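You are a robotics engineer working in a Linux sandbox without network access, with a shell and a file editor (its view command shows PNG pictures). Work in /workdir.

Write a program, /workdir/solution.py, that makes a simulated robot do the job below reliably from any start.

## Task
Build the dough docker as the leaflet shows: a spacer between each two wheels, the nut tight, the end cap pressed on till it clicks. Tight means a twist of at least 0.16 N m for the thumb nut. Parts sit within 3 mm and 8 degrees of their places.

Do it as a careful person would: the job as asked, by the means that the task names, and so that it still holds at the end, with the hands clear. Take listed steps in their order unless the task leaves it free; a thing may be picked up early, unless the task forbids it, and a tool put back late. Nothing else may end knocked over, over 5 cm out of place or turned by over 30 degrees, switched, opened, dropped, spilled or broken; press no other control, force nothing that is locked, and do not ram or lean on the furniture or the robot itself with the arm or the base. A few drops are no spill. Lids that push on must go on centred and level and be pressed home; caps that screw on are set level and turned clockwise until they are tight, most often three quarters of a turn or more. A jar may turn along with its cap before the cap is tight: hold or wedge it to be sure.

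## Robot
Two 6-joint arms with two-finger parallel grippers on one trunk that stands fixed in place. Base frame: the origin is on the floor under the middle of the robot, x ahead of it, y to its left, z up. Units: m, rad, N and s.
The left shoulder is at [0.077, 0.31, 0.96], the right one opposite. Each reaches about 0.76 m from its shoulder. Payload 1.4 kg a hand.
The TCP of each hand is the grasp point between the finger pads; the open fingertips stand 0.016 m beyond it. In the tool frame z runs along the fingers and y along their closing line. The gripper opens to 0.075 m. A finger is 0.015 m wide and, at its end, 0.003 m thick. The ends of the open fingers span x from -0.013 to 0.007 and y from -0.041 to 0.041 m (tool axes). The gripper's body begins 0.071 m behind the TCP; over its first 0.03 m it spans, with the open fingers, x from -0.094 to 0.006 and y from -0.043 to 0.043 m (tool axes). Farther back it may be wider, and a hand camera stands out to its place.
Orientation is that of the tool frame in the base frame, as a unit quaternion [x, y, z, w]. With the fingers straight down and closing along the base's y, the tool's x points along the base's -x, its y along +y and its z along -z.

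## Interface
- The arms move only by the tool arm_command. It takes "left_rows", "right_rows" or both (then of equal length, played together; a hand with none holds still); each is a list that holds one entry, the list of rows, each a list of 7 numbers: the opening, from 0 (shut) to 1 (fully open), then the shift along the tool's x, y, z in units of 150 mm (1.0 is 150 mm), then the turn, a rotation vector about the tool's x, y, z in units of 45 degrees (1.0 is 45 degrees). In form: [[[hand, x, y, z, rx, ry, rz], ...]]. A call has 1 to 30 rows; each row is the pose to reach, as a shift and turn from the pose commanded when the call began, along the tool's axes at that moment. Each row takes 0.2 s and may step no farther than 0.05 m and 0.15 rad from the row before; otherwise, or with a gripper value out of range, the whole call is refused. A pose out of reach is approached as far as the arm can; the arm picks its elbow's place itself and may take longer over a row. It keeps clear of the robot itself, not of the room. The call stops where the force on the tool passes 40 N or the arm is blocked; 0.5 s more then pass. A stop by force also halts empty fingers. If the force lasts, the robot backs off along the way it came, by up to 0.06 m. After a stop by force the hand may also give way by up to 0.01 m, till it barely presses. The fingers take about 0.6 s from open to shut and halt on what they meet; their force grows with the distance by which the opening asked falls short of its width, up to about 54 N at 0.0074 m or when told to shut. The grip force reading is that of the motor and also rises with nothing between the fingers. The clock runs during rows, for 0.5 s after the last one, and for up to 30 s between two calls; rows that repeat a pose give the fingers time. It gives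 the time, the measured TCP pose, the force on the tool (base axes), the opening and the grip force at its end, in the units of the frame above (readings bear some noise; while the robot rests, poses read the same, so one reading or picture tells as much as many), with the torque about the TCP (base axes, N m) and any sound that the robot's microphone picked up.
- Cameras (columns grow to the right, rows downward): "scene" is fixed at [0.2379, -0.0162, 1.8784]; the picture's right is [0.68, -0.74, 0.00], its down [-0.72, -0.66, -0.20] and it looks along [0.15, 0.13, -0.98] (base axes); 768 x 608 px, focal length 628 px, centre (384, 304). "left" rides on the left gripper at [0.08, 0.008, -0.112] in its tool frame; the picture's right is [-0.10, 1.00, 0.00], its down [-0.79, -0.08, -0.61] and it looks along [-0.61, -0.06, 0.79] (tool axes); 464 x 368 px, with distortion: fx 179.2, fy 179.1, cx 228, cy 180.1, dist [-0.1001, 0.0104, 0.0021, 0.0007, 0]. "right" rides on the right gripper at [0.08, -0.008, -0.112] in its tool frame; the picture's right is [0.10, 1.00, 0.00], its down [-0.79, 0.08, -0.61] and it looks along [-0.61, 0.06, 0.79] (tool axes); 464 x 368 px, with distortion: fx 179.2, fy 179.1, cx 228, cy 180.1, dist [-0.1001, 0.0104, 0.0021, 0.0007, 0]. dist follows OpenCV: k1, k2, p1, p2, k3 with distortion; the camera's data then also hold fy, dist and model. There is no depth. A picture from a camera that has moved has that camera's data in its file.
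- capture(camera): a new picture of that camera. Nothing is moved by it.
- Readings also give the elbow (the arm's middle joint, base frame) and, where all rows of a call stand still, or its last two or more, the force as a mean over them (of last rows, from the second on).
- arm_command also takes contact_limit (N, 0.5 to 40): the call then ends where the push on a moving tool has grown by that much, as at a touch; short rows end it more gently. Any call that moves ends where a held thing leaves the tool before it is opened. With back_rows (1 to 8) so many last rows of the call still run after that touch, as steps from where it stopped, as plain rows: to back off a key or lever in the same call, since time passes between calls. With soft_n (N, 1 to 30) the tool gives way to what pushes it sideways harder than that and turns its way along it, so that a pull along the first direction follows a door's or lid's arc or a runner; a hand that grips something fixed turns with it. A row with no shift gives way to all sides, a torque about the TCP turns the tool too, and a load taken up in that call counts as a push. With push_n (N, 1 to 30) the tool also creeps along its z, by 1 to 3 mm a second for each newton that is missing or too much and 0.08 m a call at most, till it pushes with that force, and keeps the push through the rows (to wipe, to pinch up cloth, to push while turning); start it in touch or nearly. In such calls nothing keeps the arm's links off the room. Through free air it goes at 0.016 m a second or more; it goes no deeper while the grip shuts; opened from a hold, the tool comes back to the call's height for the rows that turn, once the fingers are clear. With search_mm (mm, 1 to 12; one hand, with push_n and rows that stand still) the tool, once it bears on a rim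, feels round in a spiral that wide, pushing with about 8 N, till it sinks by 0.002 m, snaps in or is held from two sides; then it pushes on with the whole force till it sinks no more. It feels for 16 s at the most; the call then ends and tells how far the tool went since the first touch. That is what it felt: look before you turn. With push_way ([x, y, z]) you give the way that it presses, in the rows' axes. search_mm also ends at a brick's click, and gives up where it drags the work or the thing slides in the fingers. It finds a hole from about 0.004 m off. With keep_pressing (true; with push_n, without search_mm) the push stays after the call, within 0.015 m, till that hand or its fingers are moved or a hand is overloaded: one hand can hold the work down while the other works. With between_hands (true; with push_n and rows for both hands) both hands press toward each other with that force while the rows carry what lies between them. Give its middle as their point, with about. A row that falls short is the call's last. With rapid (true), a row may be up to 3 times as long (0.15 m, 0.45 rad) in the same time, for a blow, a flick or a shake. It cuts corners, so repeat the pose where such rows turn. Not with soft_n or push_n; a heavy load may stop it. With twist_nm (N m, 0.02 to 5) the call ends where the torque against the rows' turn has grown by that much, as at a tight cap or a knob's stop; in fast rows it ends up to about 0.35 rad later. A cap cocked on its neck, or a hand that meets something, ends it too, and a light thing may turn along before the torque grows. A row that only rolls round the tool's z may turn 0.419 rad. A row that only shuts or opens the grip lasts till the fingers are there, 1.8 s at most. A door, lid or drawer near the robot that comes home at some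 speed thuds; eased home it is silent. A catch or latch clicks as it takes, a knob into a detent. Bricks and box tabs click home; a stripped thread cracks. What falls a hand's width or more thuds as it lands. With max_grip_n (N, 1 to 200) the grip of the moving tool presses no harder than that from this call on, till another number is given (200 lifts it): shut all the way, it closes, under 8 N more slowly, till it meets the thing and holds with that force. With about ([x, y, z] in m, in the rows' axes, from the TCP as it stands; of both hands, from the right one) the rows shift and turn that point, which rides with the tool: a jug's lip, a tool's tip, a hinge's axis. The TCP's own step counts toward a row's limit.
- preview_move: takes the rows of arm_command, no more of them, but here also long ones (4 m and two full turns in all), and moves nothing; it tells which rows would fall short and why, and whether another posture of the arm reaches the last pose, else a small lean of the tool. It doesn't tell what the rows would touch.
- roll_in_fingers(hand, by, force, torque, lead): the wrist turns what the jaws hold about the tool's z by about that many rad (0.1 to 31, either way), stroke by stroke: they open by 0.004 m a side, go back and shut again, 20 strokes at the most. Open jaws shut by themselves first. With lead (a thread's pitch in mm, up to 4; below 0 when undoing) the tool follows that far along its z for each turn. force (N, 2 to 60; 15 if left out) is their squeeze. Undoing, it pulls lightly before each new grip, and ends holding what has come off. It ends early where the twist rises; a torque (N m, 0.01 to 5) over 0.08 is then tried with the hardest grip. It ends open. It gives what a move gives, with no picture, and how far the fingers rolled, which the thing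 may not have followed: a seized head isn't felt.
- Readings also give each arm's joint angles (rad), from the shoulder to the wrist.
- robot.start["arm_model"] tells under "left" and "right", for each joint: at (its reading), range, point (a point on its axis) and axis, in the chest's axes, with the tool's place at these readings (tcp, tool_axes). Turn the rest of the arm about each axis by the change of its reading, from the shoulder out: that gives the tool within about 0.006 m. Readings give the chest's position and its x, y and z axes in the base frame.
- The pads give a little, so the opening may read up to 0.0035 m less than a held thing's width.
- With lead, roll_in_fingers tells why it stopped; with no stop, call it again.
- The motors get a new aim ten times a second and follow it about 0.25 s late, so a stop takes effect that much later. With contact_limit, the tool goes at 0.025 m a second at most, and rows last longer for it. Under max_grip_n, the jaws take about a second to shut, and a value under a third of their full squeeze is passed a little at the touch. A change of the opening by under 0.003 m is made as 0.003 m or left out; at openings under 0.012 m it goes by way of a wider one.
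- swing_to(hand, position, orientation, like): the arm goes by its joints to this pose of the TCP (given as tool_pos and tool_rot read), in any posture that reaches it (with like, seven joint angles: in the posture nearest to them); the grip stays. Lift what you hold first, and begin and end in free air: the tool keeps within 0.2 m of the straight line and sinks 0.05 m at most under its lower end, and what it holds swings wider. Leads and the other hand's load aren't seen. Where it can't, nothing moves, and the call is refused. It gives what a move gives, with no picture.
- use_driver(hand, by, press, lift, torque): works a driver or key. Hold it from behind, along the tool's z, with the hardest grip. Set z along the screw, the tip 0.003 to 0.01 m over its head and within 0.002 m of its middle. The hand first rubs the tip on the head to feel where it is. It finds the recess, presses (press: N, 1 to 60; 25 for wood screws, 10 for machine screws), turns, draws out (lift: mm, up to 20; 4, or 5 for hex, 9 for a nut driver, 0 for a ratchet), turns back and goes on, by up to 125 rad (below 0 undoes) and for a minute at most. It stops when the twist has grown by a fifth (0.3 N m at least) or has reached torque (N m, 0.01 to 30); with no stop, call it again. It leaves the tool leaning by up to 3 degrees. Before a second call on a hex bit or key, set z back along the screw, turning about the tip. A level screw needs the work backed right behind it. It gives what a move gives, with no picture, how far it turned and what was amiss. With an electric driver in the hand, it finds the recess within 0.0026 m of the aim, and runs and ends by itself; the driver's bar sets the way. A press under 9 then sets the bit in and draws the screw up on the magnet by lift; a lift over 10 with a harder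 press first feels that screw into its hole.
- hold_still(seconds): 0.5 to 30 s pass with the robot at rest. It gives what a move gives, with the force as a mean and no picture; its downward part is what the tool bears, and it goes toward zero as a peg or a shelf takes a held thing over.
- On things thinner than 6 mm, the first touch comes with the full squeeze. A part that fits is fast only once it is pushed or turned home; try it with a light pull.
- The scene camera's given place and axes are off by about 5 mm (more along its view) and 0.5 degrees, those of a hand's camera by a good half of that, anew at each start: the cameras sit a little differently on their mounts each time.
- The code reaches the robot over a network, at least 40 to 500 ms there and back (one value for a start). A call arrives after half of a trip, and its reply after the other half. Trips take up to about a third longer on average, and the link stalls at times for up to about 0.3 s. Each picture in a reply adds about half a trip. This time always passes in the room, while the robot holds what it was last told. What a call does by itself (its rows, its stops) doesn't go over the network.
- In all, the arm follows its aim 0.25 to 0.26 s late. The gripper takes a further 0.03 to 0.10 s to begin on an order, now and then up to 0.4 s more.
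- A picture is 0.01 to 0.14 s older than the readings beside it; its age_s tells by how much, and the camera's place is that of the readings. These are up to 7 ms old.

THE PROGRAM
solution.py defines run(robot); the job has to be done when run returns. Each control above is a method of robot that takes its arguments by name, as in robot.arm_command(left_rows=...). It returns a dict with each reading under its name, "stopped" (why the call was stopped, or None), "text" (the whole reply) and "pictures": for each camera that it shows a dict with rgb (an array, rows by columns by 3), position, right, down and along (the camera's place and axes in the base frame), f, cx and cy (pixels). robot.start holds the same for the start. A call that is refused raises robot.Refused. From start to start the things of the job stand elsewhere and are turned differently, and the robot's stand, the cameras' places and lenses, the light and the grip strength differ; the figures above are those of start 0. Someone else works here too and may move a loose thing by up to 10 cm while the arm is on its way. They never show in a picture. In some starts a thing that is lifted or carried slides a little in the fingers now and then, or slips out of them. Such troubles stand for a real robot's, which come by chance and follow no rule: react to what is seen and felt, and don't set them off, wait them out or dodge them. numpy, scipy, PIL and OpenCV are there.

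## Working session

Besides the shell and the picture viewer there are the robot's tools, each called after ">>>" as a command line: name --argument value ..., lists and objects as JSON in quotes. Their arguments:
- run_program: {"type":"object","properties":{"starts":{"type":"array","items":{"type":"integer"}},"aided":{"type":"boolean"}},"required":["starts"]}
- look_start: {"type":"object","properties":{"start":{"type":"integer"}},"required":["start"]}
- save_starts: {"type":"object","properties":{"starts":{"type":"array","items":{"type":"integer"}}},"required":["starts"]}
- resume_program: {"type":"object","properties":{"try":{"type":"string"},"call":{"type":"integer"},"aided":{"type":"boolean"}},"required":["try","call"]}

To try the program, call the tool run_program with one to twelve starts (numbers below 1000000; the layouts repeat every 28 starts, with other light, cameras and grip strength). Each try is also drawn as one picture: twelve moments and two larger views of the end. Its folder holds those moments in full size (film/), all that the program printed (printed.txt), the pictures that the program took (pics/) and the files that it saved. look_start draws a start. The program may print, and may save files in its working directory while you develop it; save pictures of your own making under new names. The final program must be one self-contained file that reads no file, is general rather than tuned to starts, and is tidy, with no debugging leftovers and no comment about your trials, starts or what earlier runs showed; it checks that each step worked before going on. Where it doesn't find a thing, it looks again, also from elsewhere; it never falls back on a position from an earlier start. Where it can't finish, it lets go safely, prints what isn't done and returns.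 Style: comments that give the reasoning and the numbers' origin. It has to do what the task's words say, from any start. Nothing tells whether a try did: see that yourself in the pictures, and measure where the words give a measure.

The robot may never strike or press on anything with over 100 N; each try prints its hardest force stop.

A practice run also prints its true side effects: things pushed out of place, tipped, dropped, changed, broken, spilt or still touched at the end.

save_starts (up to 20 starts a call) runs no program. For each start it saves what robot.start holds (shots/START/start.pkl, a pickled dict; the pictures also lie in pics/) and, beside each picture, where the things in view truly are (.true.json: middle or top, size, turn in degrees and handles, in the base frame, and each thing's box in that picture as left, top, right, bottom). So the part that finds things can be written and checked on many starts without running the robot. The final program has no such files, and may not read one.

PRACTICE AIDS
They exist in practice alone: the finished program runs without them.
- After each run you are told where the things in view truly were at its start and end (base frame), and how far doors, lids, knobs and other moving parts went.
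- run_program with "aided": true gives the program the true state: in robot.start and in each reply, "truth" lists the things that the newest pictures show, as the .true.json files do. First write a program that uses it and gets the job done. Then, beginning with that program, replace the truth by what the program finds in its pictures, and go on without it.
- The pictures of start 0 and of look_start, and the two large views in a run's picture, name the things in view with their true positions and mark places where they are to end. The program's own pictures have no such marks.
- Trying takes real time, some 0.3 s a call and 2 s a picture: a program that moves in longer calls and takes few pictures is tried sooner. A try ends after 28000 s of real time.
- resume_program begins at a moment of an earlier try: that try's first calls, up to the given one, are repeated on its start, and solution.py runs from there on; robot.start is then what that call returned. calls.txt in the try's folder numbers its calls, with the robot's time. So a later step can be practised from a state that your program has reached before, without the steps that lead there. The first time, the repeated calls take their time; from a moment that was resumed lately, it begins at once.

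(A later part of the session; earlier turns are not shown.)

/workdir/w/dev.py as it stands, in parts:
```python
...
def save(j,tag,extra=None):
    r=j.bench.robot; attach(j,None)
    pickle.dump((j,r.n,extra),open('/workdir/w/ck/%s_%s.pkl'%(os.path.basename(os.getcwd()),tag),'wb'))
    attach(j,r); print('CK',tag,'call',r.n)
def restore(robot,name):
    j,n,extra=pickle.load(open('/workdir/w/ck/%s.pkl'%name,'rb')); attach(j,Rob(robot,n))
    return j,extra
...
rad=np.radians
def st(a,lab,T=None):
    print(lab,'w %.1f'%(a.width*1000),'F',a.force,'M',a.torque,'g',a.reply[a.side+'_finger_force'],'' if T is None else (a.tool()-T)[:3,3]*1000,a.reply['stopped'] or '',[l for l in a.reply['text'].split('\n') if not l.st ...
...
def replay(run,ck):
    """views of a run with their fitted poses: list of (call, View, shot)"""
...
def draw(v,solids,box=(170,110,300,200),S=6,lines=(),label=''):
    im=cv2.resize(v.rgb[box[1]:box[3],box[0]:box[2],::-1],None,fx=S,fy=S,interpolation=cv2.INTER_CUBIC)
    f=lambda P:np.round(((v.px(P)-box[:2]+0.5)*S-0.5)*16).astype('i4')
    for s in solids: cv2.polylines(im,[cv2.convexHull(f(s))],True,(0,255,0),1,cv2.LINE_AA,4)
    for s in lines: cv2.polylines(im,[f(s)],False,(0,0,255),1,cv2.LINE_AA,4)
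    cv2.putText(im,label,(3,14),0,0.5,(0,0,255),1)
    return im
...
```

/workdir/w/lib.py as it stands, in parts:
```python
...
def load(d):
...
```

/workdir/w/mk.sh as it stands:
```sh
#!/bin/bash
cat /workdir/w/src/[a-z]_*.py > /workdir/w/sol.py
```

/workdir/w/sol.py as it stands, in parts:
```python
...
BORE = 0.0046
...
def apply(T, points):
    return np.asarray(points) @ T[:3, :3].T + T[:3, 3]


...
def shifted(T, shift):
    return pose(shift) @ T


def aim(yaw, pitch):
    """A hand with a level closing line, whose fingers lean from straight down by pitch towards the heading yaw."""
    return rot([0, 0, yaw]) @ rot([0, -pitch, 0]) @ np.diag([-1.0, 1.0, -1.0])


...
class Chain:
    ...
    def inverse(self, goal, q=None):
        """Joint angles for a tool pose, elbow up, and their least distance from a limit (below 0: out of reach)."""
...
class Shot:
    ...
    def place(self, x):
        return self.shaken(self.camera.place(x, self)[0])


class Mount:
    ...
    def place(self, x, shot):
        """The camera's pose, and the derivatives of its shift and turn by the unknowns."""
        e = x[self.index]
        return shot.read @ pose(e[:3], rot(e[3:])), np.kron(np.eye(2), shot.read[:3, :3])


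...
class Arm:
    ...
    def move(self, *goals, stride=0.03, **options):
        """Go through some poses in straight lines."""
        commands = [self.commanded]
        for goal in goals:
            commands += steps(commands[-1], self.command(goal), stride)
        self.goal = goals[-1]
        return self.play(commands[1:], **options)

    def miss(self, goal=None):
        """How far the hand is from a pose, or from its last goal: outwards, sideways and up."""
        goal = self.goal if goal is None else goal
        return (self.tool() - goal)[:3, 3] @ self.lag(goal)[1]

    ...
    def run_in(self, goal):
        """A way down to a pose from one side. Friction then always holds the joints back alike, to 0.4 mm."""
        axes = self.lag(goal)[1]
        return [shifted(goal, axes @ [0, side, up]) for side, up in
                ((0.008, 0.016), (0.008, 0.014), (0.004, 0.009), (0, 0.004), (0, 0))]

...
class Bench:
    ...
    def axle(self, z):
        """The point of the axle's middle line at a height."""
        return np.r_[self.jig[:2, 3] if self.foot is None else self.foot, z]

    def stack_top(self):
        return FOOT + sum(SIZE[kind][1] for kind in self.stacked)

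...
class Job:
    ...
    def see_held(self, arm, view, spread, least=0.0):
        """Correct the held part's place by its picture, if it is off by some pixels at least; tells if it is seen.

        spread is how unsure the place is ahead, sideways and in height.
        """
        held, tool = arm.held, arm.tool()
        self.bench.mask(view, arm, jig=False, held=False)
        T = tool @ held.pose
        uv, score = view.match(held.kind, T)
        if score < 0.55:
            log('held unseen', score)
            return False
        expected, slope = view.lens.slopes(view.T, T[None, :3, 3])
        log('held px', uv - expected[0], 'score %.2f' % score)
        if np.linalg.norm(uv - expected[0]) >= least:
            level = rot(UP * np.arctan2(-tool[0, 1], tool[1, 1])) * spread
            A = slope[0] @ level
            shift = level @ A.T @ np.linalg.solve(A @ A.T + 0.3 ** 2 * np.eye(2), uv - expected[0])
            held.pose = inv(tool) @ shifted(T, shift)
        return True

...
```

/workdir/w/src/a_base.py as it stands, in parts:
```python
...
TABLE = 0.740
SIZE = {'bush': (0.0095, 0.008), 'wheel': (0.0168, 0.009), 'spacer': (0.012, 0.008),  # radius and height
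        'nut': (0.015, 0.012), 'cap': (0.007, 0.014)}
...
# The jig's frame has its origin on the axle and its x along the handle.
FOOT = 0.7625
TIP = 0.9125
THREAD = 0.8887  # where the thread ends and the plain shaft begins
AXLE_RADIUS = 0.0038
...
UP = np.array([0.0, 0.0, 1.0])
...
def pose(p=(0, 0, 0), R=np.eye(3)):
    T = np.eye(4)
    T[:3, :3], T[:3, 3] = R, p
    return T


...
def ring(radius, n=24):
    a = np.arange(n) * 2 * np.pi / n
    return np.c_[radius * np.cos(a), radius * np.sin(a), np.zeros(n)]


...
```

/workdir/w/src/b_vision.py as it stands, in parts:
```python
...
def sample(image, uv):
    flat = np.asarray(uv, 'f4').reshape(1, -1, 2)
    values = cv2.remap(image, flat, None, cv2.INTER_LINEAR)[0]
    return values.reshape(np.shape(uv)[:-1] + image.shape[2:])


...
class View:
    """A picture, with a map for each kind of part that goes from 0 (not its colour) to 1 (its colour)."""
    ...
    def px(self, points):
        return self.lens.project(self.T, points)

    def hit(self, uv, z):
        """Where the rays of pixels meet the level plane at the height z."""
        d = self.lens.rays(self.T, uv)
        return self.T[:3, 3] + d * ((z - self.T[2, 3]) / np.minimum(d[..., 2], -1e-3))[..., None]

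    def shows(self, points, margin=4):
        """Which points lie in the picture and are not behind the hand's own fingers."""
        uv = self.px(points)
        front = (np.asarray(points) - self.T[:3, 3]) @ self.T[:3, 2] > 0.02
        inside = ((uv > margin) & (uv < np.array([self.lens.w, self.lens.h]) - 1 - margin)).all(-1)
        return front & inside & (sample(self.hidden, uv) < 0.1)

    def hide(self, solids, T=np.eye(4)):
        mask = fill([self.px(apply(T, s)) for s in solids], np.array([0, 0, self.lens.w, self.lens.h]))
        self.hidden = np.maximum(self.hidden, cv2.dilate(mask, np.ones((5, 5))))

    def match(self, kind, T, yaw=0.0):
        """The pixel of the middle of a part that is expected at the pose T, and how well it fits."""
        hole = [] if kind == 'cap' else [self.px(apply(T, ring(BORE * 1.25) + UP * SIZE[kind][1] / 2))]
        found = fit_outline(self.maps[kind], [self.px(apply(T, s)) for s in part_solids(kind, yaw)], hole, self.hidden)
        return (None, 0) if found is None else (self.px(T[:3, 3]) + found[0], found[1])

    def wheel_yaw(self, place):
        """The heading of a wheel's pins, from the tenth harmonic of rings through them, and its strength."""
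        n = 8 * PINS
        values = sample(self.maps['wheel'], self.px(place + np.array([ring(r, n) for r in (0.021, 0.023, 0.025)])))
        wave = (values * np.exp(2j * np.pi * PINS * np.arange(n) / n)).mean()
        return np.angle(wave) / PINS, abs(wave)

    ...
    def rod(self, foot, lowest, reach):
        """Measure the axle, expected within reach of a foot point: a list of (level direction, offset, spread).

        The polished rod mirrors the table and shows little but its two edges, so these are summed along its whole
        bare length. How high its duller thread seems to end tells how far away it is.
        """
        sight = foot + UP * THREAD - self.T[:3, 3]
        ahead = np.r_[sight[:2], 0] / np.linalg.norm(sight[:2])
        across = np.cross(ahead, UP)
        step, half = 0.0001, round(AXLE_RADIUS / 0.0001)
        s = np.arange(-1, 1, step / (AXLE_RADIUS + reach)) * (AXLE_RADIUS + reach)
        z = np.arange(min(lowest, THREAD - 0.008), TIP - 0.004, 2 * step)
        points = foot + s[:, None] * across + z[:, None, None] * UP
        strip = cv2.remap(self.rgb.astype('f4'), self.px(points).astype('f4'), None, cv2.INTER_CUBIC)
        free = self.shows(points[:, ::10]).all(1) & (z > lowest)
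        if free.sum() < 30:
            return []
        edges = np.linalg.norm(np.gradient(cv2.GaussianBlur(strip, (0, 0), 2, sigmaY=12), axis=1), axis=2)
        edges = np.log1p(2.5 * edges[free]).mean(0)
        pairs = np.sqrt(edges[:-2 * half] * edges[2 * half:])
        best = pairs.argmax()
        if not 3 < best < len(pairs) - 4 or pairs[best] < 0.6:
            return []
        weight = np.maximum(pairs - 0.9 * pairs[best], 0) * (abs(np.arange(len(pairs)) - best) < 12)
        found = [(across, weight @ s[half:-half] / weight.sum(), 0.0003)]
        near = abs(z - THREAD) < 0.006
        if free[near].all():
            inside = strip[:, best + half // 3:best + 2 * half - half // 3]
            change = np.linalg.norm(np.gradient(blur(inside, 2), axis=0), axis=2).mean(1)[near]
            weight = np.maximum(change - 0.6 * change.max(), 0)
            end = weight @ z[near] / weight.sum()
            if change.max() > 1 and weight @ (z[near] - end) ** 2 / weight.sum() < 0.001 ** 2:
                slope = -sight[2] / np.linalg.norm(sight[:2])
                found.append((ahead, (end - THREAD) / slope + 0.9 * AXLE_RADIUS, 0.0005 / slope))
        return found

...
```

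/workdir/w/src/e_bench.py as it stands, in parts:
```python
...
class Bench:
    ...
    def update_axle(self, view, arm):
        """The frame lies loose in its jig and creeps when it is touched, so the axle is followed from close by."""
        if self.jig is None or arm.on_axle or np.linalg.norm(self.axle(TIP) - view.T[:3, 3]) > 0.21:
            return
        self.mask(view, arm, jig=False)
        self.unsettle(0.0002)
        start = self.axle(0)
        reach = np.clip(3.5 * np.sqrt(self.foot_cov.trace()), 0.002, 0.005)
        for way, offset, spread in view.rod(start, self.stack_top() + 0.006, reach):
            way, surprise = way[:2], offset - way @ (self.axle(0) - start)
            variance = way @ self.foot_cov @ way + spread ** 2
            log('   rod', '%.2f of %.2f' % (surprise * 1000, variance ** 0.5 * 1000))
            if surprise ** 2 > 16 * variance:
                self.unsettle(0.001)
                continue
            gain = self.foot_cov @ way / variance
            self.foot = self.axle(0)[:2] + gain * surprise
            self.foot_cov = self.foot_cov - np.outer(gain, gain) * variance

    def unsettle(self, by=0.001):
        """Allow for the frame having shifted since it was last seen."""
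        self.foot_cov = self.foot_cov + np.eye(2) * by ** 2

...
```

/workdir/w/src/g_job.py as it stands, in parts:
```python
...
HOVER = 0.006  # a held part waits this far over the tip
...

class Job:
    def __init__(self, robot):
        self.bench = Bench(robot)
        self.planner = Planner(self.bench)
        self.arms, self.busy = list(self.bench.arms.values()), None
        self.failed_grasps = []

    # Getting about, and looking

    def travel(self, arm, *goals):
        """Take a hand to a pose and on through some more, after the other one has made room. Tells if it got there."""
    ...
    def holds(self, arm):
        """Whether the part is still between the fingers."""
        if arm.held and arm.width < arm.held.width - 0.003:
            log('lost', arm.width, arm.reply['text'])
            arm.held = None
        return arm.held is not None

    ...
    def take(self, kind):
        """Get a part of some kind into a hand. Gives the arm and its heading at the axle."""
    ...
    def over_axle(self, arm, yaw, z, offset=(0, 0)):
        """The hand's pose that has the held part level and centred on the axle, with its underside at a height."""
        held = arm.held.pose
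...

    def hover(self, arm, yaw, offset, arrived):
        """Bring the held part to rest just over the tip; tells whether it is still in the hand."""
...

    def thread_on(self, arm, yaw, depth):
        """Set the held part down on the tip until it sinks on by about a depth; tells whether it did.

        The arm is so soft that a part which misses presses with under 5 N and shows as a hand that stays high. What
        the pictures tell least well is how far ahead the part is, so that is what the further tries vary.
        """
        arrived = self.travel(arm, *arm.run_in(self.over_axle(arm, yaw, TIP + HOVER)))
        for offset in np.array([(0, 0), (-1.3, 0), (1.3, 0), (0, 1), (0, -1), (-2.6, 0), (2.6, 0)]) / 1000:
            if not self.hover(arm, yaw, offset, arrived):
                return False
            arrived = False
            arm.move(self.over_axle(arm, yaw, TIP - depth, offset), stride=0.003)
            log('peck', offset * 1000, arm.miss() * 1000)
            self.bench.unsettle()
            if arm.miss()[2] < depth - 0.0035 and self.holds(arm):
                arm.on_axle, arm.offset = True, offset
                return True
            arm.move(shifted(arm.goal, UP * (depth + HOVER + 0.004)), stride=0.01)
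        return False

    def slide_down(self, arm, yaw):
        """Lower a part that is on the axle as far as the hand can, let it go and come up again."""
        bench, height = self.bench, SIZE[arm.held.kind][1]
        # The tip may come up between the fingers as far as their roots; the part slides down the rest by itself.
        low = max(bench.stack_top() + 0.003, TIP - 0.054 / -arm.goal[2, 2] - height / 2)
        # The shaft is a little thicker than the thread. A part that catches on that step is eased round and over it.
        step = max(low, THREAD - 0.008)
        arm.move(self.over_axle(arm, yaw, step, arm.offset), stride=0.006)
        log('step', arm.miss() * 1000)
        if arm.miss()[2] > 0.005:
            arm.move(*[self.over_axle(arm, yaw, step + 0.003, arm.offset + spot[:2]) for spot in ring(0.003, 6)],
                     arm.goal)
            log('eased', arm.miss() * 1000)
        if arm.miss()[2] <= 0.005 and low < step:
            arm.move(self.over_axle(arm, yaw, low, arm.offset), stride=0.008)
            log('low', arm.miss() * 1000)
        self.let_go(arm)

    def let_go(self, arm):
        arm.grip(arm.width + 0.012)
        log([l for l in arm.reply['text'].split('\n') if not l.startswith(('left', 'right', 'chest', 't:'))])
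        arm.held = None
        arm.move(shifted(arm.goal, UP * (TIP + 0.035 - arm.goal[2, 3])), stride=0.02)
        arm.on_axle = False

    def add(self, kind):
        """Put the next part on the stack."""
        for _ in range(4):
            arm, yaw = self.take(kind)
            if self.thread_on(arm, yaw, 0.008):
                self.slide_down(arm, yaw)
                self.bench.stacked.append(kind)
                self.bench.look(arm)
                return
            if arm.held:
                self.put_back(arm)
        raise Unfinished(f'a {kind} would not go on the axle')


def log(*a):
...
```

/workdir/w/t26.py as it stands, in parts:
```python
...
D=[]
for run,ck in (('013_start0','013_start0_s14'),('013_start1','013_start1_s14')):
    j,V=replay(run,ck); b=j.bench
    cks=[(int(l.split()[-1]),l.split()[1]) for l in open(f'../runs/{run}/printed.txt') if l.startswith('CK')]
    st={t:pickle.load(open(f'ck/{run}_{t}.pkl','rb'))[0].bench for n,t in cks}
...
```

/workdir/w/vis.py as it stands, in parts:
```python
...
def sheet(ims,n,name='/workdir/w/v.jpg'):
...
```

```bash
cd /workdir/w; python - <<'E'
s=open('src/b_vision.py').read()
a=s.index("        step, half = 0.0001, round"); b=s.index("        near = abs(z - THREAD) < 0.006")
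s=s[:a]+'''        step, half, beyond = 0.0001, 39, 65  # the edges lie 3.9 mm from the middle; beyond them there should be none
        s = np.arange(-int(reach / step) - beyond, int(reach / step) + beyond + 1) * step
        z = np.arange(min(lowest, THREAD - 0.008), TIP - 0.003, 2 * step)
        points = foot + s[:, None] * across + z[:, None, None] * UP
        strip = cv2.remap(self.rgb.astype('f4'), self.px(points).astype('f4'), None, cv2.INTER_CUBIC)
        free = self.shows(points[:, ::10]).all(1) & (z > lowest)
        if free.sum() < 30:
            return []
        edges = np.linalg.norm(np.gradient(cv2.GaussianBlur(strip, (0, 0), 2, sigmaY=12), axis=1), axis=2)
        edges = np.log1p(2.5 * edges[free]).mean(0)
        middles = np.arange(beyond, len(s) - beyond)
        pairs = np.sqrt(edges[middles - half] * edges[middles + half])
        pairs -= (edges[middles - beyond] + edges[middles + beyond]) / 4
        best = middles[pairs.argmax()]
        if not middles[3] < best < middles[-4] or pairs.max() < 0.3:
            return []
        weight = np.maximum(pairs - pairs.max() + 0.12, 0) * (abs(middles - best) < 12)
        found = [(across, weight @ s[middles] / weight.sum(), 0.0003 if free.sum() > 150 else 0.0004)]
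'''+s[b:]
s=s.replace("inside = strip[:, best + half // 3:best + 2 * half - half // 3]","inside = strip[:, best - 26:best + 27]")
open('src/b_vision.py','w').write(s)
s=open('src/a_base.py').read()
s=s.replace("FOOT = 0.7625","FOOT = 0.762").replace("THREAD = 0.8887","THREAD = 0.8898").replace("'wheel': (0.0168, 0.009)","'wheel': (0.0168, 0.0088)")
open('src/a_base.py','w').write(s)
E
./mk.sh; cat > t28.py <<'E'
from dev import *
for run in ('013_start0','013_start1'):
    j,V=replay(run,run+'_s14'); b=j.bench
    cks={int(l.split()[-1]):l.split()[1] for l in open(f'../runs/{run}/printed.txt') if l.startswith('CK')}
    for i,c,p,s in V:
        if cks.get(i,'survey')=='survey': continue
        bb=pickle.load(open(f'ck/{run}_{cks[i]}.pkl','rb'))[0].bench; kind=bb.stacked[-1]
        v=View(p,s.place(b.fit.x)); A=bb.axle(0)
        f=v.rod(A,bb.stack_top()+0.006,0.004); A2=A+sum(n*o for n,o,_ in f)
        z=bb.stack_top()-SIZE[kind][1]/2; P=A2+UP*z
        v.hide([np.r_[ring(0.003)+A2+UP*(z+0.004),ring(0.003)+A2+UP*TIP]])
        ahead=P-v.T[:3,3]; ahead[2]=0; ahead/=np.linalg.norm(ahead); ac=np.cross(ahead,UP)
        face=lambda k,zz:sample(v.maps[k],v.px((Q:=A2+UP*zz+ring(SIZE[k][0]-0.003))[abs((Q-A2)@ac)>0.0055])).mean()
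        extra='face %.2f'%face(kind,z+0.004)+(' below %.2f'%face(bb.stacked[-2],z-0.004) if len(bb.stacked)>1 else '')
        if kind=='wheel': print(i,c[0],kind,extra,'pins',[round(v.wheel_yaw(P+UP*d)[1],2) for d in (-0.008,0,0.008)]); continue
        uv,sc=v.match(kind,pose(P))
        d=v.hit(uv,z)-A2 if uv is not None else np.zeros(3)
        print(i,c[0],kind,extra,'score %.2f'%sc,'across %.1f ahead %.1f'%(d@ac*1000,d@ahead*1000),len(f))
E
python t28.py
```

```text
44 r bush face 0.41 score 0.92 across -4.2 ahead -0.0 0
108 l wheel face 1.00 below 0.00 pins [np.float64(0.01), np.float64(0.23), np.float64(0.02)]
137 r spacer face 1.00 below 0.64 score 0.98 across -0.2 ahead 0.9 2
156 l wheel face 1.00 below 0.01 pins [np.float64(0.04), np.float64(0.08), np.float64(0.04)]
179 r spacer face 1.00 below 0.65 score 0.98 across -0.2 ahead 0.7 2
194 l wheel face 1.00 below 0.01 pins [np.float64(0.03), np.float64(0.12), np.float64(0.04)]
235 r spacer face 1.00 below 0.62 score 0.98 across -0.5 ahead 0.6 2
258 l wheel face 1.00 below 0.01 pins [np.float64(0.03), np.float64(0.1), np.float64(0.03)]
281 r spacer face 1.00 below 0.64 score 0.98 across -0.3 ahead 0.6 2
302 l wheel face 1.00 below 0.00 pins [np.float64(0.06), np.float64(0.11), np.float64(0.06)]
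339 r spacer face 1.00 below 0.64 score 0.98 across -0.4 ahead 1.2 2
354 l wheel face 1.00 below 0.00 pins [np.float64(0.07), np.float64(0.13), np.float64(0.06)]
388 l spacer face 1.00 below 0.66 score 0.97 across 0.3 ahead 0.9 2
406 l wheel face 0.99 below 0.00 pins [np.float64(0.06), np.float64(0.15), np.float64(0.02)]
422 r bush face 0.07 below 0.78 score 0.87 across -3.0 ahead -1.9 0
46 r bush face 0.94 score 0.88 across -0.3 ahead 0.6 2
64 r wheel face 1.00 below 0.00 pins [np.float64(0.0), np.float64(0.22), np.float64(0.01)]
104 r spacer face 1.00 below 0.64 score 0.98 across -0.2 ahead 0.4 2
147 l wheel face 1.00 below 0.02 pins [np.float64(0.04), np.float64(0.11), np.float64(0.01)]
166 r spacer face 1.00 below 0.64 score 0.99 across 0.2 ahead 0.5 2
207 l wheel face 1.00 below 0.02 pins [np.float64(0.02), np.float64(0.13), np.float64(0.02)]
231 r spacer face 1.00 below 0.64 score 0.98 across 0.5 ahead -0.2 2
262 l wheel face 1.00 below 0.02 pins [np.float64(0.02), np.float64(0.1), np.float64(0.03)]
304 l spacer face 1.00 below 0.65 score 0.98 across 0.0 ahead 0.4 2
346 l wheel face 1.00 below 0.01 pins [np.float64(0.1), np.float64(0.16), np.float64(0.07)]
386 l spacer face 1.00 below 0.64 score 0.98 across 0.5 ahead 0.5 2
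408 l wheel face 1.00 below 0.01 pins [np.float64(0.07), np.float64(0.14), np.float64(0.06)]
425 r spacer face 1.00 below 0.67 score 0.98 across 0.4 ahead 0.2 2
447 r wheel face 1.00 below 0.01 pins [np.float64(0.05), np.float64(0.11), np.float64(0.01)]
491 r bush face 0.64 below 0.82 score 0.84 across -0.1 ahead -1.3 1
```

```bash
cd /workdir/w; grep -v "^held px" ../runs/013_start0/printed.txt | sed -n 1,75p | cut -c1-150 | tr '\n' '~' | sed 's/~   rod/ rod/g' | tr '~' '\n'; python - <<'E'
from dev import *
ims=[]
run='013_start0'
j,V=replay(run,run+'_s2'); b=j.bench; A=np.array([0.5255,0.003,0])
for i,c,p,s in V:
    v=View(p,s.place(b.fit.x))
    if not 27<i<110 or np.linalg.norm(v.T[:3,3]-A-UP*TIP)>0.2 or v.T[2,3]<0.9: continue
    ac=np.cross(A-v.T[:3,3],UP); ac/=np.linalg.norm(ac)
    S=np.arange(-0.016,0.016,0.0004); Z=np.arange(0.925,0.74,-0.0004)
    P=A+S[None,:,None]*ac+Z[:,None,None]*UP
    im=cv2.remap(v.rgb[...,::-1].copy(),v.px(P).astype('f4'),None,cv2.INTER_CUBIC)
    im[::6,30]=im[::6,50]=(0,0,255)
    cv2.putText(im,'%d%s'%(i,c[0]),(3,14),0,0.5,(0,255,255),1); ims.append(im)
sheet(ims,20)
E
```

```text
   rod -0.30 of 3.02 rod 2.09 of 3.07 rod 0.58 of 0.63 rod 0.03 of 0.78 rod 1.09 of 0.44 rod -1.75 of 0.59 rod 2.38 of 0.72 rod -1.39 of 0.45 rod 1.82 of 0.65
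left off [-0.5   0.36 -0.28 -1.1  -0.82  1.14] sag [ 0.    0.03 -0.04 -0.05  0.24 -0.  ] dir [-0.12  0.01  0.   -0.03 -0.13 -0.04] bt [-1.85  3.1  -0.
right off [ 0.15  0.04 -0.14 -1.3  -0.03  0.71] sag [ 0.    0.05  0.01 -0.08  0.39 -0.  ] dir [-0.03 -0.02 -0.    0.    0.03  0.01] bt [ 0.05 -0.28 -1
parts {'bush': 2, 'wheel': 7, 'spacer': 6, 'nut': 1, 'cap': 1} unknowns 132
jig [527.53   1.97] 0.273303650705255 [array([-20.71, -28.26, 751.08]), array([-20.35,  28.13, 750.49]), array([152.83, -29.38, 751.  ]), array([153.2
truth-est mean [-7.13 -2.57 -0.22] sd [0.65 0.84 0.25]
CK survey call 30
--- bush right [ 0.35 -0.03  0.74] [43.36 35.   32.77] t 49.8
over [ 1.62 -1.3   4.49]
down [-0.66  0.86  0.21]
grasp off [0.8  0.14 0.14] width 17.9
held [ 2.83  0.11 12.81] rod -0.38 of 0.42 rod 0.44 of 0.82
hover [-0.56  0.64  2.39] off [-0.65  0.44  2.39] axle [528.28   1.7 ]
peck [0. 0.] [-1.2  -0.01 -0.06]
step [1.61 0.81 8.54]
eased [1.25 0.44 8.57]
['heard: thud'] rod 0.61 of 1.08 rod 1.66 of 1.29
CK s0 call 44
--- wheel left [0.36 0.08 0.74] [-42.45  35.   -32.41] t 30.9
over [-0.3   1.49  4.9 ]
down [ 0.14  0.88 -1.31]
grasp off [ 1.85  0.22 -0.24] width 31.5
held [ 6.7  -0.64 13.43] rod 1.08 of 0.68 rod 0.89 of 0.79
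hover [-1.68  2.17  2.18] off [-1.63  3.01  2.18] axle [529.04   1.22] rod -0.39 of 0.45 rod 0.32 of 0.81
hover [-0.19  0.08  0.22] off [-0.29 -0.13  0.22] axle [529.24   1.34]
peck [0. 0.] [ 5.01 -1.75  9.29] rod -0.16 of 1.09 rod 0.05 of 1.29
hover [ 1.02 -0.61 -0.7 ] off [ 0.97 -0.76 -0.7 ] axle [529.36   1.44]
peck [-1.3  0. ] [ 5.31 -1.94  9.43] rod 0.10 of 1.10 rod 0.32 of 1.37
hover [-0.47 -0.61  1.7 ] off [-0.7 -0.5  1.7] axle [529.5    1.23]
peck [1.3 0. ] [ 6.16 -1.14  9.3 ] rod 0.26 of 1.10 rod 0.50 of 1.39
hover [ 0.18 -0.61 -2.72] off [-0.17 -0.36 -2.72] axle [529.65   0.83]
peck [0. 1.] [ 4.19 -1.19  9.11] rod -0.02 of 1.10 rod -0.48 of 1.38
hover [0.77 0.79 3.54] off [1.13 0.75 3.54] axle [529.37   1.05]
peck [ 0. -1.] [ 5.4  -1.87  8.77] rod -0.51 of 1.10 rod -0.19 of 1.41
hover [-0.63  0.25 -5.29] off [-0.52 -0.23 -5.29] axle [529.53   1.51] rod 0.20 of 0.46 rod -0.21 of 1.00
hover [-0.42 -0.19 -1.17] off [-0.33 -0.07 -1.17] axle [529.39   1.47]
peck [-2.6  0. ] [ 3.94 -1.95  8.57] rod 0.12 of 1.09 rod -0.11 of 1.32
hover [ 0.62 -0.59  5.63] off [ 0.7  -0.48  5.63] axle [529.26   1.43]
peck [2.6 0. ] [ 4.31 -1.18  8.33]
--- wheel left [0.36 0.08 0.74] [-41.82  35.   -32.47] t 144.2
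over [ 1.62 -0.57  0.33]
down [ 0.15  0.31 -1.57]
grasp off [-0.5   0.42 -0.45] width 31.2
held [ 6.6  -0.94 13.55] rod 0.04 of 1.10
```

View /workdir/w/v.jpg

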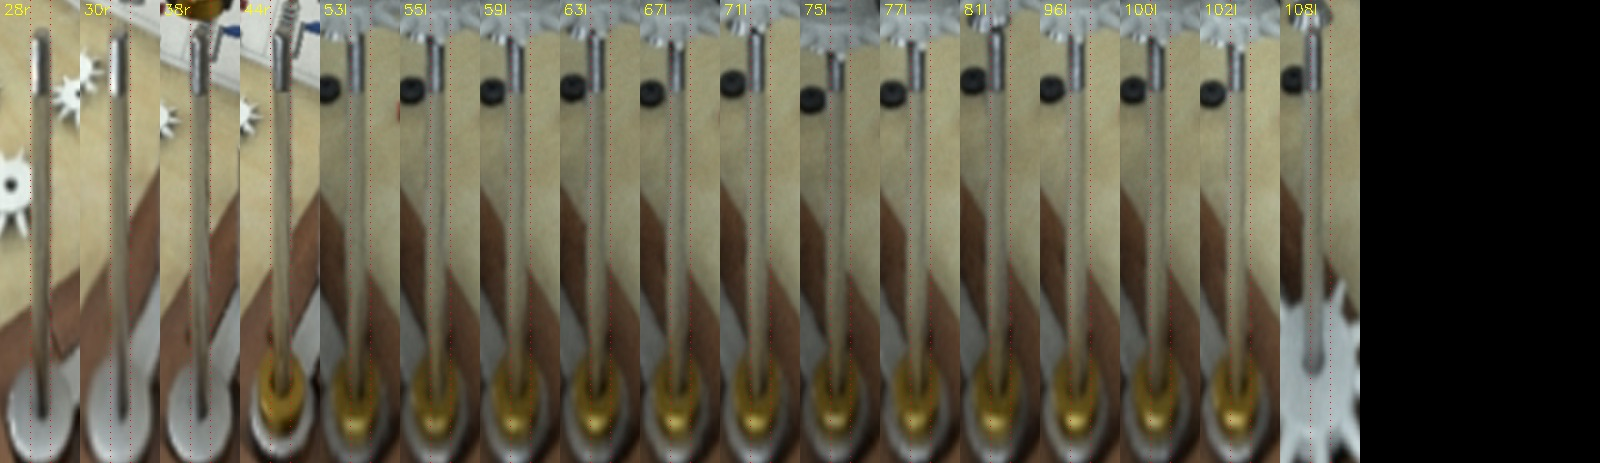

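```bash
cd /workdir/w; python - <<'E'
s=open('src/g_job.py').read()
s=s.replace('''class Job:
''','''class Search:
    """The odds of where the axle's tip really is, from where the pictures put it: ahead and sideways.

    The pictures tell least well how far ahead it is. A bore finds the rounded tip from about 1.2 mm off.
    """
    GRID = np.mgrid[-35:36, -20:21].transpose(1, 2, 0) * 0.0002

    def __init__(self, ahead):
        self.odds = (1 + (((self.GRID - [ahead, 0]) / [0.0011, 0.0005]) ** 2).sum(-1) / 6) ** -4

    def finds(self, offset):
        return 1 / (1 + np.exp((np.linalg.norm(self.GRID - offset, axis=-1) - 0.0012) / 0.0003))

    def best(self):
        chances = cv2.filter2D(self.odds, -1, self.finds((0, 0)), borderType=cv2.BORDER_CONSTANT)
        return self.GRID.reshape(-1, 2)[chances.argmax()]

    def tried(self, offset, found):
        self.odds = self.odds * (self.finds(offset) if found else 1 - 0.9 * self.finds(offset))

    def mean(self):
        return np.tensordot(self.odds, self.GRID, 2) / self.odds.sum()


class Job:
''')
s=s.replace("""        self.failed_grasps = []
""","""        self.failed_grasps = []
        self.ahead = {'left': 0.0, 'right': 0.0}  # how much farther ahead each hand has found the tip than seen it
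""")
a=s.index("    def thread_on("); b=s.index("    def let_go(")
s=s[:a]+'''    def thread_on(self, arm, yaw, depth):
        """Set the held part down on the tip until it sinks on by about a depth. Gives the offset where it did, or None.

        The arm is so soft that a part which misses presses with under 5 N and shows as a hand that stays high.
        """
        search = Search(self.ahead[arm.side])
        arrived = self.travel(arm, *arm.run_in(self.over_axle(arm, yaw, TIP + HOVER, search.best())))
        for _ in range(8):
            offset = search.best()
            if not self.hover(arm, yaw, offset, arrived):
                return None
            arm.move(self.over_axle(arm, yaw, TIP - depth, offset), stride=0.003)
            log('peck', offset * 1000, arm.miss() * 1000)
            self.bench.unsettle()
            arm.on_axle, arrived = arm.miss()[2] < depth - 0.004 and self.holds(arm), False
            search.tried(offset, arm.on_axle)
            if arm.on_axle:
                self.ahead[arm.side] += 0.6 * (search.mean()[0] - self.ahead[arm.side])
                return search.mean()
            arm.move(shifted(arm.goal, UP * (depth + HOVER + 0.004)), stride=0.01)
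        return None

    def slide_down(self, arm, yaw, offset):
        """Lower a part that is on the axle as far as the hand can, let it go and come up again."""
        bench, height = self.bench, SIZE[arm.held.kind][1]
        # The tip may come up between the fingers as far as their roots; the part slides down the rest by itself.
        low = max(bench.stack_top() + 0.003, TIP - 0.054 / -arm.goal[2, 2] - height / 2)
        # The shaft is a little thicker than the thread. A part that is held off centre catches on that step, though
        # it slips over it once it is free. Where it would then slide a long way, it is first tried a little aside.
        step = max(low, THREAD - 0.007)
        asides = [(0, 0), (-0.001, 0), (0.001, 0), (0, 0.001), (0, -0.001)]
        for i, aside in enumerate(asides if THREAD - bench.stack_top() > 0.11 else asides[:1]):
            lift = [self.over_axle(arm, yaw, THREAD + 0.007, offset + aside)] if i else []
            arm.move(*lift, self.over_axle(arm, yaw, step, offset + aside), stride=0.005)
            log('step', arm.miss() * 1000)
            if arm.miss()[2] < 0.0045:
                if low < step:
                    arm.move(self.over_axle(arm, yaw, low, offset + aside), stride=0.008)
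                    log('low', arm.miss() * 1000)
                break
        self.let_go(arm)

'''+s[b:]
s=s.replace("""            if self.thread_on(arm, yaw, 0.008):
                self.slide_down(arm, yaw)
""","""            offset = self.thread_on(arm, yaw, 0.009)
            if offset is not None:
                self.slide_down(arm, yaw, offset)
""")
open('src/g_job.py','w').write(s)

s=open('src/e_bench.py').read()
a=s.index("        start = self.axle(0)\n"); b=s.index("    def unsettle(")
s=s[:a]+'''        if self.stacked and self.stacked[-1] != 'wheel':
            # The top part has 0.7 mm of play, but it keeps a short bare end from being mistaken for something behind.
            top = self.top_part(view)
            if top is not None:
                ahead = np.r_[(top - view.T[:3, 3])[:2], 0] / np.linalg.norm((top - view.T[:3, 3])[:2])
                self.axle_seen(self.axle(0), [(way, way @ (top - self.axle(0)), spread) for way, spread in
                                              ((np.cross(ahead, UP), 0.0007), (ahead, 0.0015))])
        reach = np.clip(3.5 * np.sqrt(self.foot_cov.trace()), 0.002, 0.005)
        self.axle_seen(self.axle(0), view.rod(self.axle(0), self.stack_top() + 0.006, reach))

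    def axle_seen(self, start, offsets):
        """A Kalman step for each (direction, offset from the start, spread)."""
        for way, offset, spread in offsets:
            way, surprise = way[:2], offset - way @ (self.axle(0) - start)
            variance = way @ self.foot_cov @ way + spread ** 2
            log('   rod', '%.2f of %.2f' % (surprise * 1000, variance ** 0.5 * 1000))
            if surprise ** 2 > 16 * variance:
                self.unsettle(0.001)
                continue
            gain = self.foot_cov @ way / variance
            self.foot = self.axle(0)[:2] + gain * surprise
            self.foot_cov = self.foot_cov - np.outer(gain, gain) * variance

    def top_part(self, view):
        """The middle of the stack's top part as a picture shows it, or None."""
        kind = self.stacked[-1]
        z = self.stack_top() - SIZE[kind][1] / 2
        uv, score = view.match(kind, pose(self.axle(z)), rod=self.axle(TIP))
        return view.hit(uv, z) if score > 0.8 else None

'''+s[b:]
open('src/e_bench.py','w').write(s)
s=open('src/b_vision.py').read()
s=s.replace('''    def match(self, kind, T, yaw=0.0):
        """The pixel of the middle of a part that is expected at the pose T, and how well it fits."""
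        hole = [] if kind == 'cap' else [self.px(apply(T, ring(BORE * 1.25) + UP * SIZE[kind][1] / 2))]
''','''    def match(self, kind, T, yaw=0.0, rod=None):
        """The pixel of the middle of a part that is expected at the pose T, and how well it fits.

        rod is the end of the axle, if that stands out of its bore.
        """
        bore = apply(T, ring(BORE * 1.25) + UP * SIZE[kind][1] / 2)
        hole = [] if kind == 'cap' else [self.px(bore if rod is None else np.r_[bore, rod + ring(BORE)])]
''')
open('src/b_vision.py','w').write(s)
E
./mk.sh; cat >> dev.py <<'E'
def upgrade(j):
    if not hasattr(j,'ahead'): j.ahead={'left':0.0,'right':0.0}
    return j
def snap(j,a,name):
    p=j.bench.robot.capture(camera=a.side)['pictures'][a.side]; return p
E
cat > ../solution.py <<'E'
import sys; sys.path.insert(0,'/workdir/w')
from dev import *
def run(robot):
    j,_=restore(robot,'013_start0_s14'); upgrade(j); b=j.bench
    b.foot=np.array([0.5306,0.0045]); b.foot_cov=np.eye(2)*0.001**2
    a,yaw=j.take('nut')
    arrived=j.travel(a,*a.run_in(j.over_axle(a,yaw,TIP+HOVER)))
    res=[]
    for off in np.array([(0,0),(-1.3,0),(1.3,0),(-2.6,0),(2.6,0),(0,1.5),(0,-1.5),(0,4)])/1000:
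        j.hover(a,yaw,off,arrived); arrived=False
        a.move(j.over_axle(a,yaw,TIP-0.009,off),stride=0.003); st(a,'PECK %s %s'%(off*1000,a.miss()*1000))
        res.append((a.miss()[2],tuple(off))); b.unsettle()
        a.move(shifted(a.goal,UP*0.019),stride=0.01); st(a,'   up %s'%(a.miss()*1000))
    save(j,'nutheld',(a.side,yaw,res))
E
```

```text
(no output)
```

>>> resume_program --try "013_start0" --call 422

```text
start 0: the program ran to its end; ended at 777 s after 44 calls; force stops 0; side effects: docker nut is still touched; picture: runs/014_start0/film.png
truly, at the start (base frame, m): brass bush middle [0.339, -0.032, 0.744], turned -137.0 degrees; pin wheel middle [0.634, 0.134, 0.744], turned -91.0 degrees; blue spacer middle [0.531, -0.176, 0.744], turned -79.0 degrees; pin wheel middle [0.55, 0.184, 0.744], turned -46.0 degrees; blue spacer middle [0.462, -0.049, 0.744], turned 0.0 degrees; pin wheel middle [0.55, 0.094, 0.744], turned -24.0 degrees; blue spacer middle [0.51, -0.095, 0.744], turned -166.0 degrees; pin wheel middle [0.507, 0.28, 0.744], turned -24.0 degrees; blue spacer middle [0.414, -0.036, 0.744], turned 158.0 degrees; pin wheel middle [0.465, 0.119, 0.744], turned 20.0 degrees; blue spacer middle [0.419, -0.237, 0.744], turned 42.0 degrees; pin wheel middle [0.388, 0.205, 0.744], turned 67.0 degrees; blue spacer middle [0.469, -0.217, 0.744], turned 69.0 degrees; pin wheel middle [0.358, 0.078, 0.744], turned 65.0 degrees; brass bush middle [0.477, 0.021, 0.744], turned -34.0 degrees; thumb nut middle [0.7, -0.095, 0.746], turned 125.0 degrees
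truly, at the end (base frame, m): brass bush middle [0.525, -0.001, 0.766], turned -144.0 degrees; pin wheel middle [0.525, -0.001, 0.875], turned -105.0 degrees; blue spacer middle [0.525, -0.001, 0.833], turned -40.0 degrees; pin wheel middle [0.525, -0.001, 0.825], turned -67.0 degrees; blue spacer middle [0.526, -0.001, 0.816], turned 5.0 degrees; pin wheel middle [0.526, -0.001, 0.842], turned -28.0 degrees; blue spacer middle [0.525, -0.001, 0.85], turned -163.0 degrees; pin wheel middle [0.526, -0.001, 0.858], turned -66.0 degrees; blue spacer middle [0.526, -0.001, 0.8], turned 144.0 degrees; pin wheel middle [0.526, -0.001, 0.808], turned -6.0 degrees; blue spacer middle [0.525, -0.001, 0.867], turned 66.0 degrees; pin wheel middle [0.526, -0.001, 0.791], turned 45.0 degrees; blue spacer middle [0.525, -0.001, 0.783], turned 99.0 degrees; pin wheel middle [0.525, -0.001, 0.774], turned 81.0 degrees; brass bush middle [0.525, -0.001, 0.884], turned 0.0 degrees; thumb nut middle [0.523, 0.0, 0.918], turned 138.0 degrees
.28] score 0.93
hover [ 0.47 -0.15  0.95] off [ 0.38 -0.51  0.95] axle [530.94   2.98]
PECK [-1.3  0. ] [3.59 0.25 8.37] w 28.1 F [-0.6  0.5  1.9] M [ 0.02 -0.03 -0.04] g 26.8   []
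   up [-3.02  0.62 -9.65] w 28.1 F [-2.8 -0.8 -2.4] M [ 0.04 -0.07  0.04] g 26.0   []
   rod -1.31 of 1.63
   rod 0.06 of 2.26
   rod 3.43 of 0.75
held px [-0.12  0.26] score 0.93
hover [-0.33  0.33  0.15] off [-0.31 -0.74  0.15] axle [530.34   3.87]
PECK [1.3 0. ] [ 3.96 -0.09  8.82] w 28.1 F [1.  1.4 2.5] M [-0.07  0.08 -0.03] g 26.6   []
   up [-2.36 -0.91 -8.78] w 28.1 F [-2.5  0.4 -4.2] M [ 0.05 -0.04 -0.05] g 26.9   []
   rod -0.05 of 1.71
   rod -0.17 of 2.36
   rod -0.82 of 0.75
held px [-0.01  0.05] score 0.88
hover [ 0.08 -0.01 -2.14] off [ 0.21 -0.64 -2.14] axle [529.89   4.33]
PECK [-2.6  0. ] [-0.39  0.17  2.95] w 28.1 F [2.5 1.4 0.6] M [-0.05  0.09  0.01] g 26.5   []
   up [-2.43 -1.14 -8.89] w 28.1 F [ 0.4  0.2 -1.8] M [ 0.   -0.07 -0.04] g 26.4   []
   rod 0.46 of 1.28
   rod -0.29 of 2.15
   rod 2.21 of 0.71
held px [-0.13  0.45] score 0.93
hover [ 0.39 -0.26  2.1 ] off [0.47 1.58 2.1 ] axle [530.82   2.75]
   rod -1.13 of 0.80
   rod 0.10 of 1.86
   rod 2.46 of 0.52
held px [-0.05  0.21] score 0.91
hover [-0.67  0.21 -1.33] off [-0.68 -0.05 -1.33] axle [530.68   2.98]
PECK [2.6 0. ] [3.64 0.56 9.3 ] w 28.1 F [5.8 4.2 2.9] M [-0.09  0.14 -0.01] g 26.3   []
   up [-1.51  0.49 -7.77] w 28.1 F [ 1.5  0.4 -1.4] M [ 0.02 -0.07  0.01] g 26.5   []
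   rod -0.93 of 1.63
   rod -0.27 of 2.25
   rod 2.35 of 0.75
held px [-0.2  0.4] score 0.93
hover [ 0.84 -0.52  1.2 ] off [0.95 0.41 1.2 ] axle [531.09   2.13]
PECK [0.  1.5] [1.67 3.08 7.96] w 28.1 F [0.5 0.8 3.4] M [-0.06  0.   -0.05] g 26.4   []
   up [-2.79  1.26 -9.56] w 28.1 F [-1.3 -0.4 -1.8] M [ 0.06 -0.02  0.  ] g 26.5   []
   rod -1.90 of 1.28
   rod -0.20 of 2.13
   rod 3.18 of 0.71
held px [-0.05  0.25] score 0.92
hover [ 0.24  0.9  -0.95] off [ 0.45 -0.42 -0.95] axle [530.2    3.13]
PECK [ 0.  -1.5] [ 1.6  -0.83  8.7 ] w 28.1 F [1.  1.4 1.6] M [ 0.03  0.01 -0.04] g 26.5   []
   up [-2.87 -1.13 -7.14] w 28.1 F [-1.9 -1.1 -2.3] M [ 0.02 -0.02 -0.02] g 26.7   []
   rod -0.40 of 1.70
   rod -0.38 of 2.33
   rod 0.07 of 0.75
held px [-0.25  0.27] score 0.93
hover [-0.34 -0.33  0.53] off [-0.12 -0.61  0.53] axle [529.86   3.25]
PECK [0. 4.] [3.55 0.64 8.87] w 28.1 F [3.1 2.6 4. ] M [-0.07  0.05  0.01] g 26.3   []
   up [-2.89 -0.3  -9.6 ] w 28.1 F [-1.9 -0.5 -1.2] M [ 0.05 -0.02 -0.01] g 26.7   []
CK nutheld call 466
```

```bash
cd /workdir/w; head -24 ../runs/014_start0/printed.txt | cut -c1-150; python - <<'E'
from dev import *
ims=[]
run='014_start0'
j,V=replay(run,run+'_nutheld'); b=j.bench; A=np.array([0.5303,0.0043,0])
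for i,c,p,s in V:
    v=View(p,s.place(b.fit.x))
    ims.append(draw(v,[],box=(185,90,285,200),S=4,lines=[np.array([A+UP*0.86,A+UP*TIP])] if i>7 else [],label=str(i)))
sheet(ims[:8],4)
E
```

```text
--- nut right [ 0.7  -0.09  0.75] [18.11 47.   32.9 ] t 712.6
over [-1.55 -0.32 -1.55]
down [-0.01  0.37 -0.55]
grasp off [ 1.37 -0.46 -0.4 ] width 28.1
held px [1.9  0.54] score 0.91
held [ 1.91  1.45 10.3 ]
   rod 0.13 of 1.27
   rod -0.99 of 1.84
   rod -0.63 of 0.71
held px [-2.13 -3.88] score 0.90
hover [-0.02  0.07 -2.18] off [ 0.35 -2.03 -5.13] axle [530.14   4.58]
   rod 0.45 of 0.80
   rod -0.20 of 1.74
   rod 2.51 of 0.52
held px [-0.17  0.28] score 0.93
hover [-0.3   0.16  1.64] off [-0.25  0.27  1.64] axle [530.15   4.46]
PECK [0. 0.] [4.18 0.97 8.89] w 28.1 F [5.8 4.  3.6] M [-0.05  0.14 -0.09] g 26.7   []
   up [-1.83  0.26 -9.1 ] w 28.1 F [-0.9  0.  -2.9] M [ 0.07 -0.07  0.01] g 26.1   []
   rod 0.57 of 1.63
   rod -0.56 of 2.21
   rod 2.18 of 0.75
held px [-0.23  0.38] score 0.93
hover [ 0.3  -0.12  0.24] off [0.53 1.91 0.24] axle [531.06   2.63]
   rod -1.46 of 0.80
```

View /workdir/w/v.jpg

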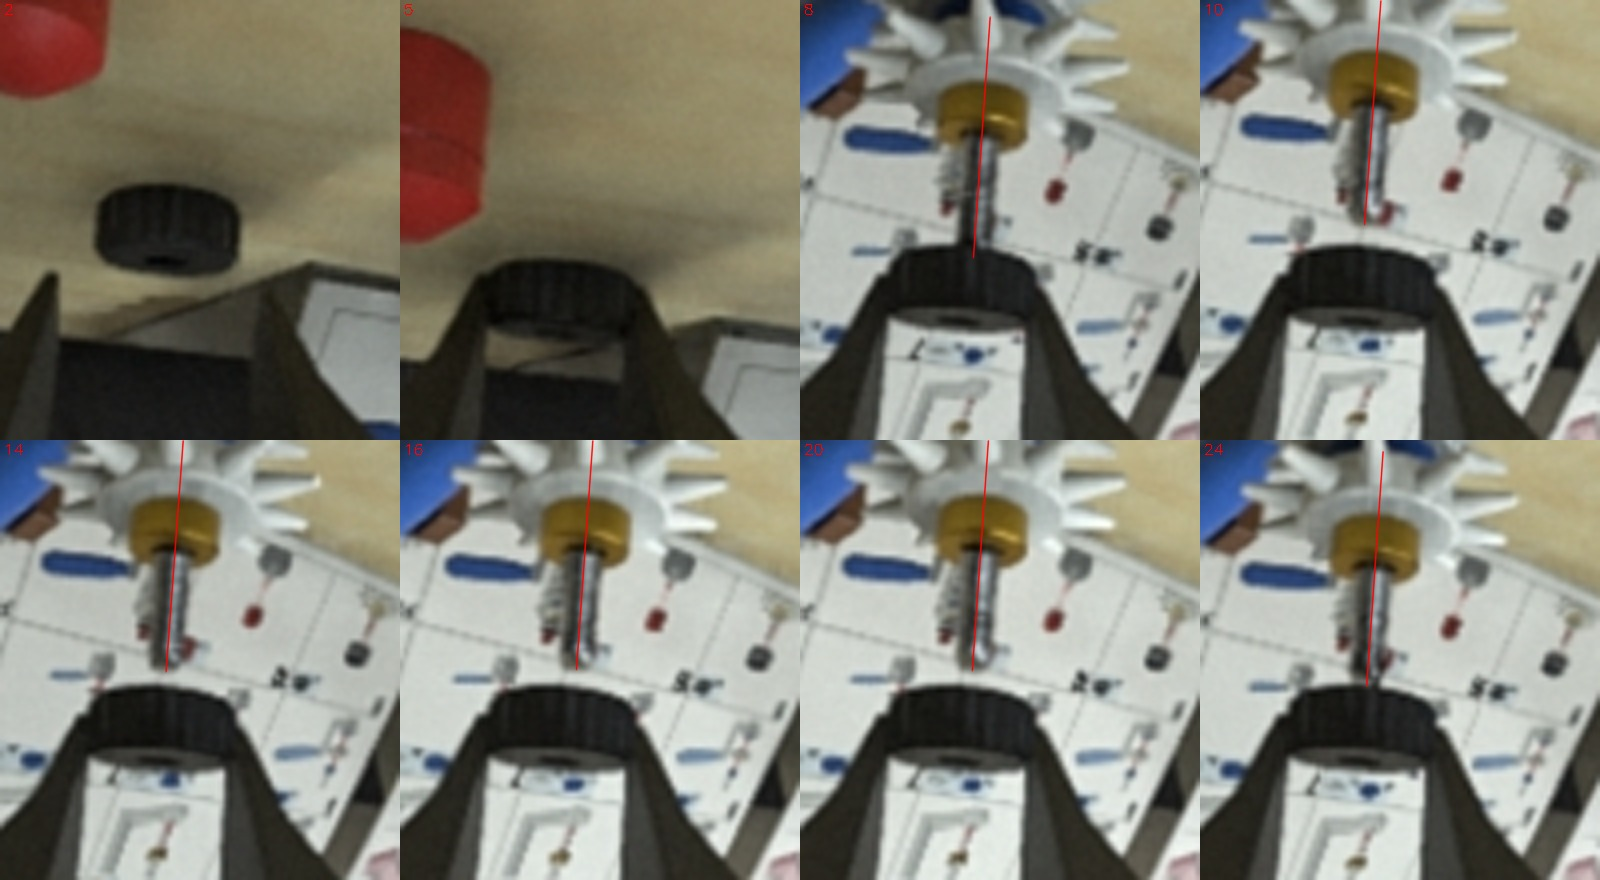

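```bash
cd /workdir/w; grep -h "held px" ../runs/013_start*/printed.txt | tr -d '[]' | awk '{if ($3*$3+$4*$4>3.5) print}' | head -20; cat > t29.py <<'E'
from dev import *
LY=pickle.load(open('layouts.pkl','rb'))
j=pickle.load(open('ck/013_start0_s14.pkl','rb'))[0]; a=j.bench.arms['right']; ch=a.chain
print(ch.limits, a.base)
print(sorted(round(min(np.linalg.norm(v[0]-x.base) for x in j.bench.arms.values()),3) for v in LY.values()))
for r in (0.37,0.41,0.45,0.48,0.52,0.55):
    P=np.r_[a.base+[r,0],0.895]; row=[]
    for pitch in (0,5,10,15,20,25,30,40):
        ok=[]
        for sgn in (-1,1):
            q=None; last=None
            for y in range(0,181,5):
                R=aim(rad(sgn*y),rad(pitch)); q,sl=ch.inverse(pose(P-R@[0,0,0.008],R),q)
                if sl<0.06: break
                last=y
            ok.append(last)
        row.append('%d:%s/%s'%(pitch,*ok))
    print(r,row)
E
python t29.py
```

```text
held px  0.2  -3.33 score 0.82
held px -2.23 -0.73 score 0.62
held px -3.91 -2.25 score 0.71
held px 2.17 0.71 score 0.73
held px -1.85 -1.15 score 0.60
held px -2.46 -2.14 score 0.70
held px -2.92 -1.71 score 0.68
held px 1.84 0.48 score 0.72
held px 1.76 0.65 score 0.73
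held px  1.86 -0.67 score 0.98
held px  0.83 -1.77 score 0.83
held px 0.65 2.19 score 0.97
held px 1.23 1.61 score 0.96
[[-2.58  3.02]
 [-1.54  2.06]
 [ 0.03  3.05]
 [-1.54  1.54]
 [ 0.03  3.11]
 [-2.06  2.06]] [ 0.06 -0.3 ]
[np.float64(0.389), np.float64(0.413), np.float64(0.432), np.float64(0.457), np.float64(0.458), np.float64(0.478), np.float64(0.48), np.float64(0.48), np.float64(0.481), np.float64(0.481), np.float64(0.482), np.float64(0.483), np.float64(0.502), np.float64(0.504), np.float64(0.506), np.float64(0.506), np.float64(0.507), np.float64(0.508), np.float64(0.508), np.float64(0.524), np.float64(0.525), np.float64(0.525), np.float64(0.525), np.float64(0.548), np.float64(0.549), np.float64(0.55), np.float64(0.55), np.float64(0.551)]
0.37 ['0:120/120', '5:115/115', '10:115/115', '15:110/110', '20:110/110', '25:105/105', '30:100/100', '40:95/95']
0.41 ['0:120/120', '5:115/115', '10:115/115', '15:110/110', '20:110/110', '25:105/105', '30:105/105', '40:95/95']
0.45 ['0:None/None', '5:115/115', '10:115/115', '15:110/110', '20:105/105', '25:100/100', '30:95/95', '40:90/90']
0.48 ['0:None/None', '5:None/None', '10:100/100', '15:90/90', '20:90/90', '25:85/85', '30:85/85', '40:85/85']
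0.52 ['0:None/None', '5:None/None', '10:None/None', '15:30/30', '20:60/60', '25:65/65', '30:70/70', '40:75/75']
0.55 ['0:None/None', '5:None/None', '10:None/None', '15:None/None', '20:None/None', '25:40/40', '30:55/55', '40:65/65']
```

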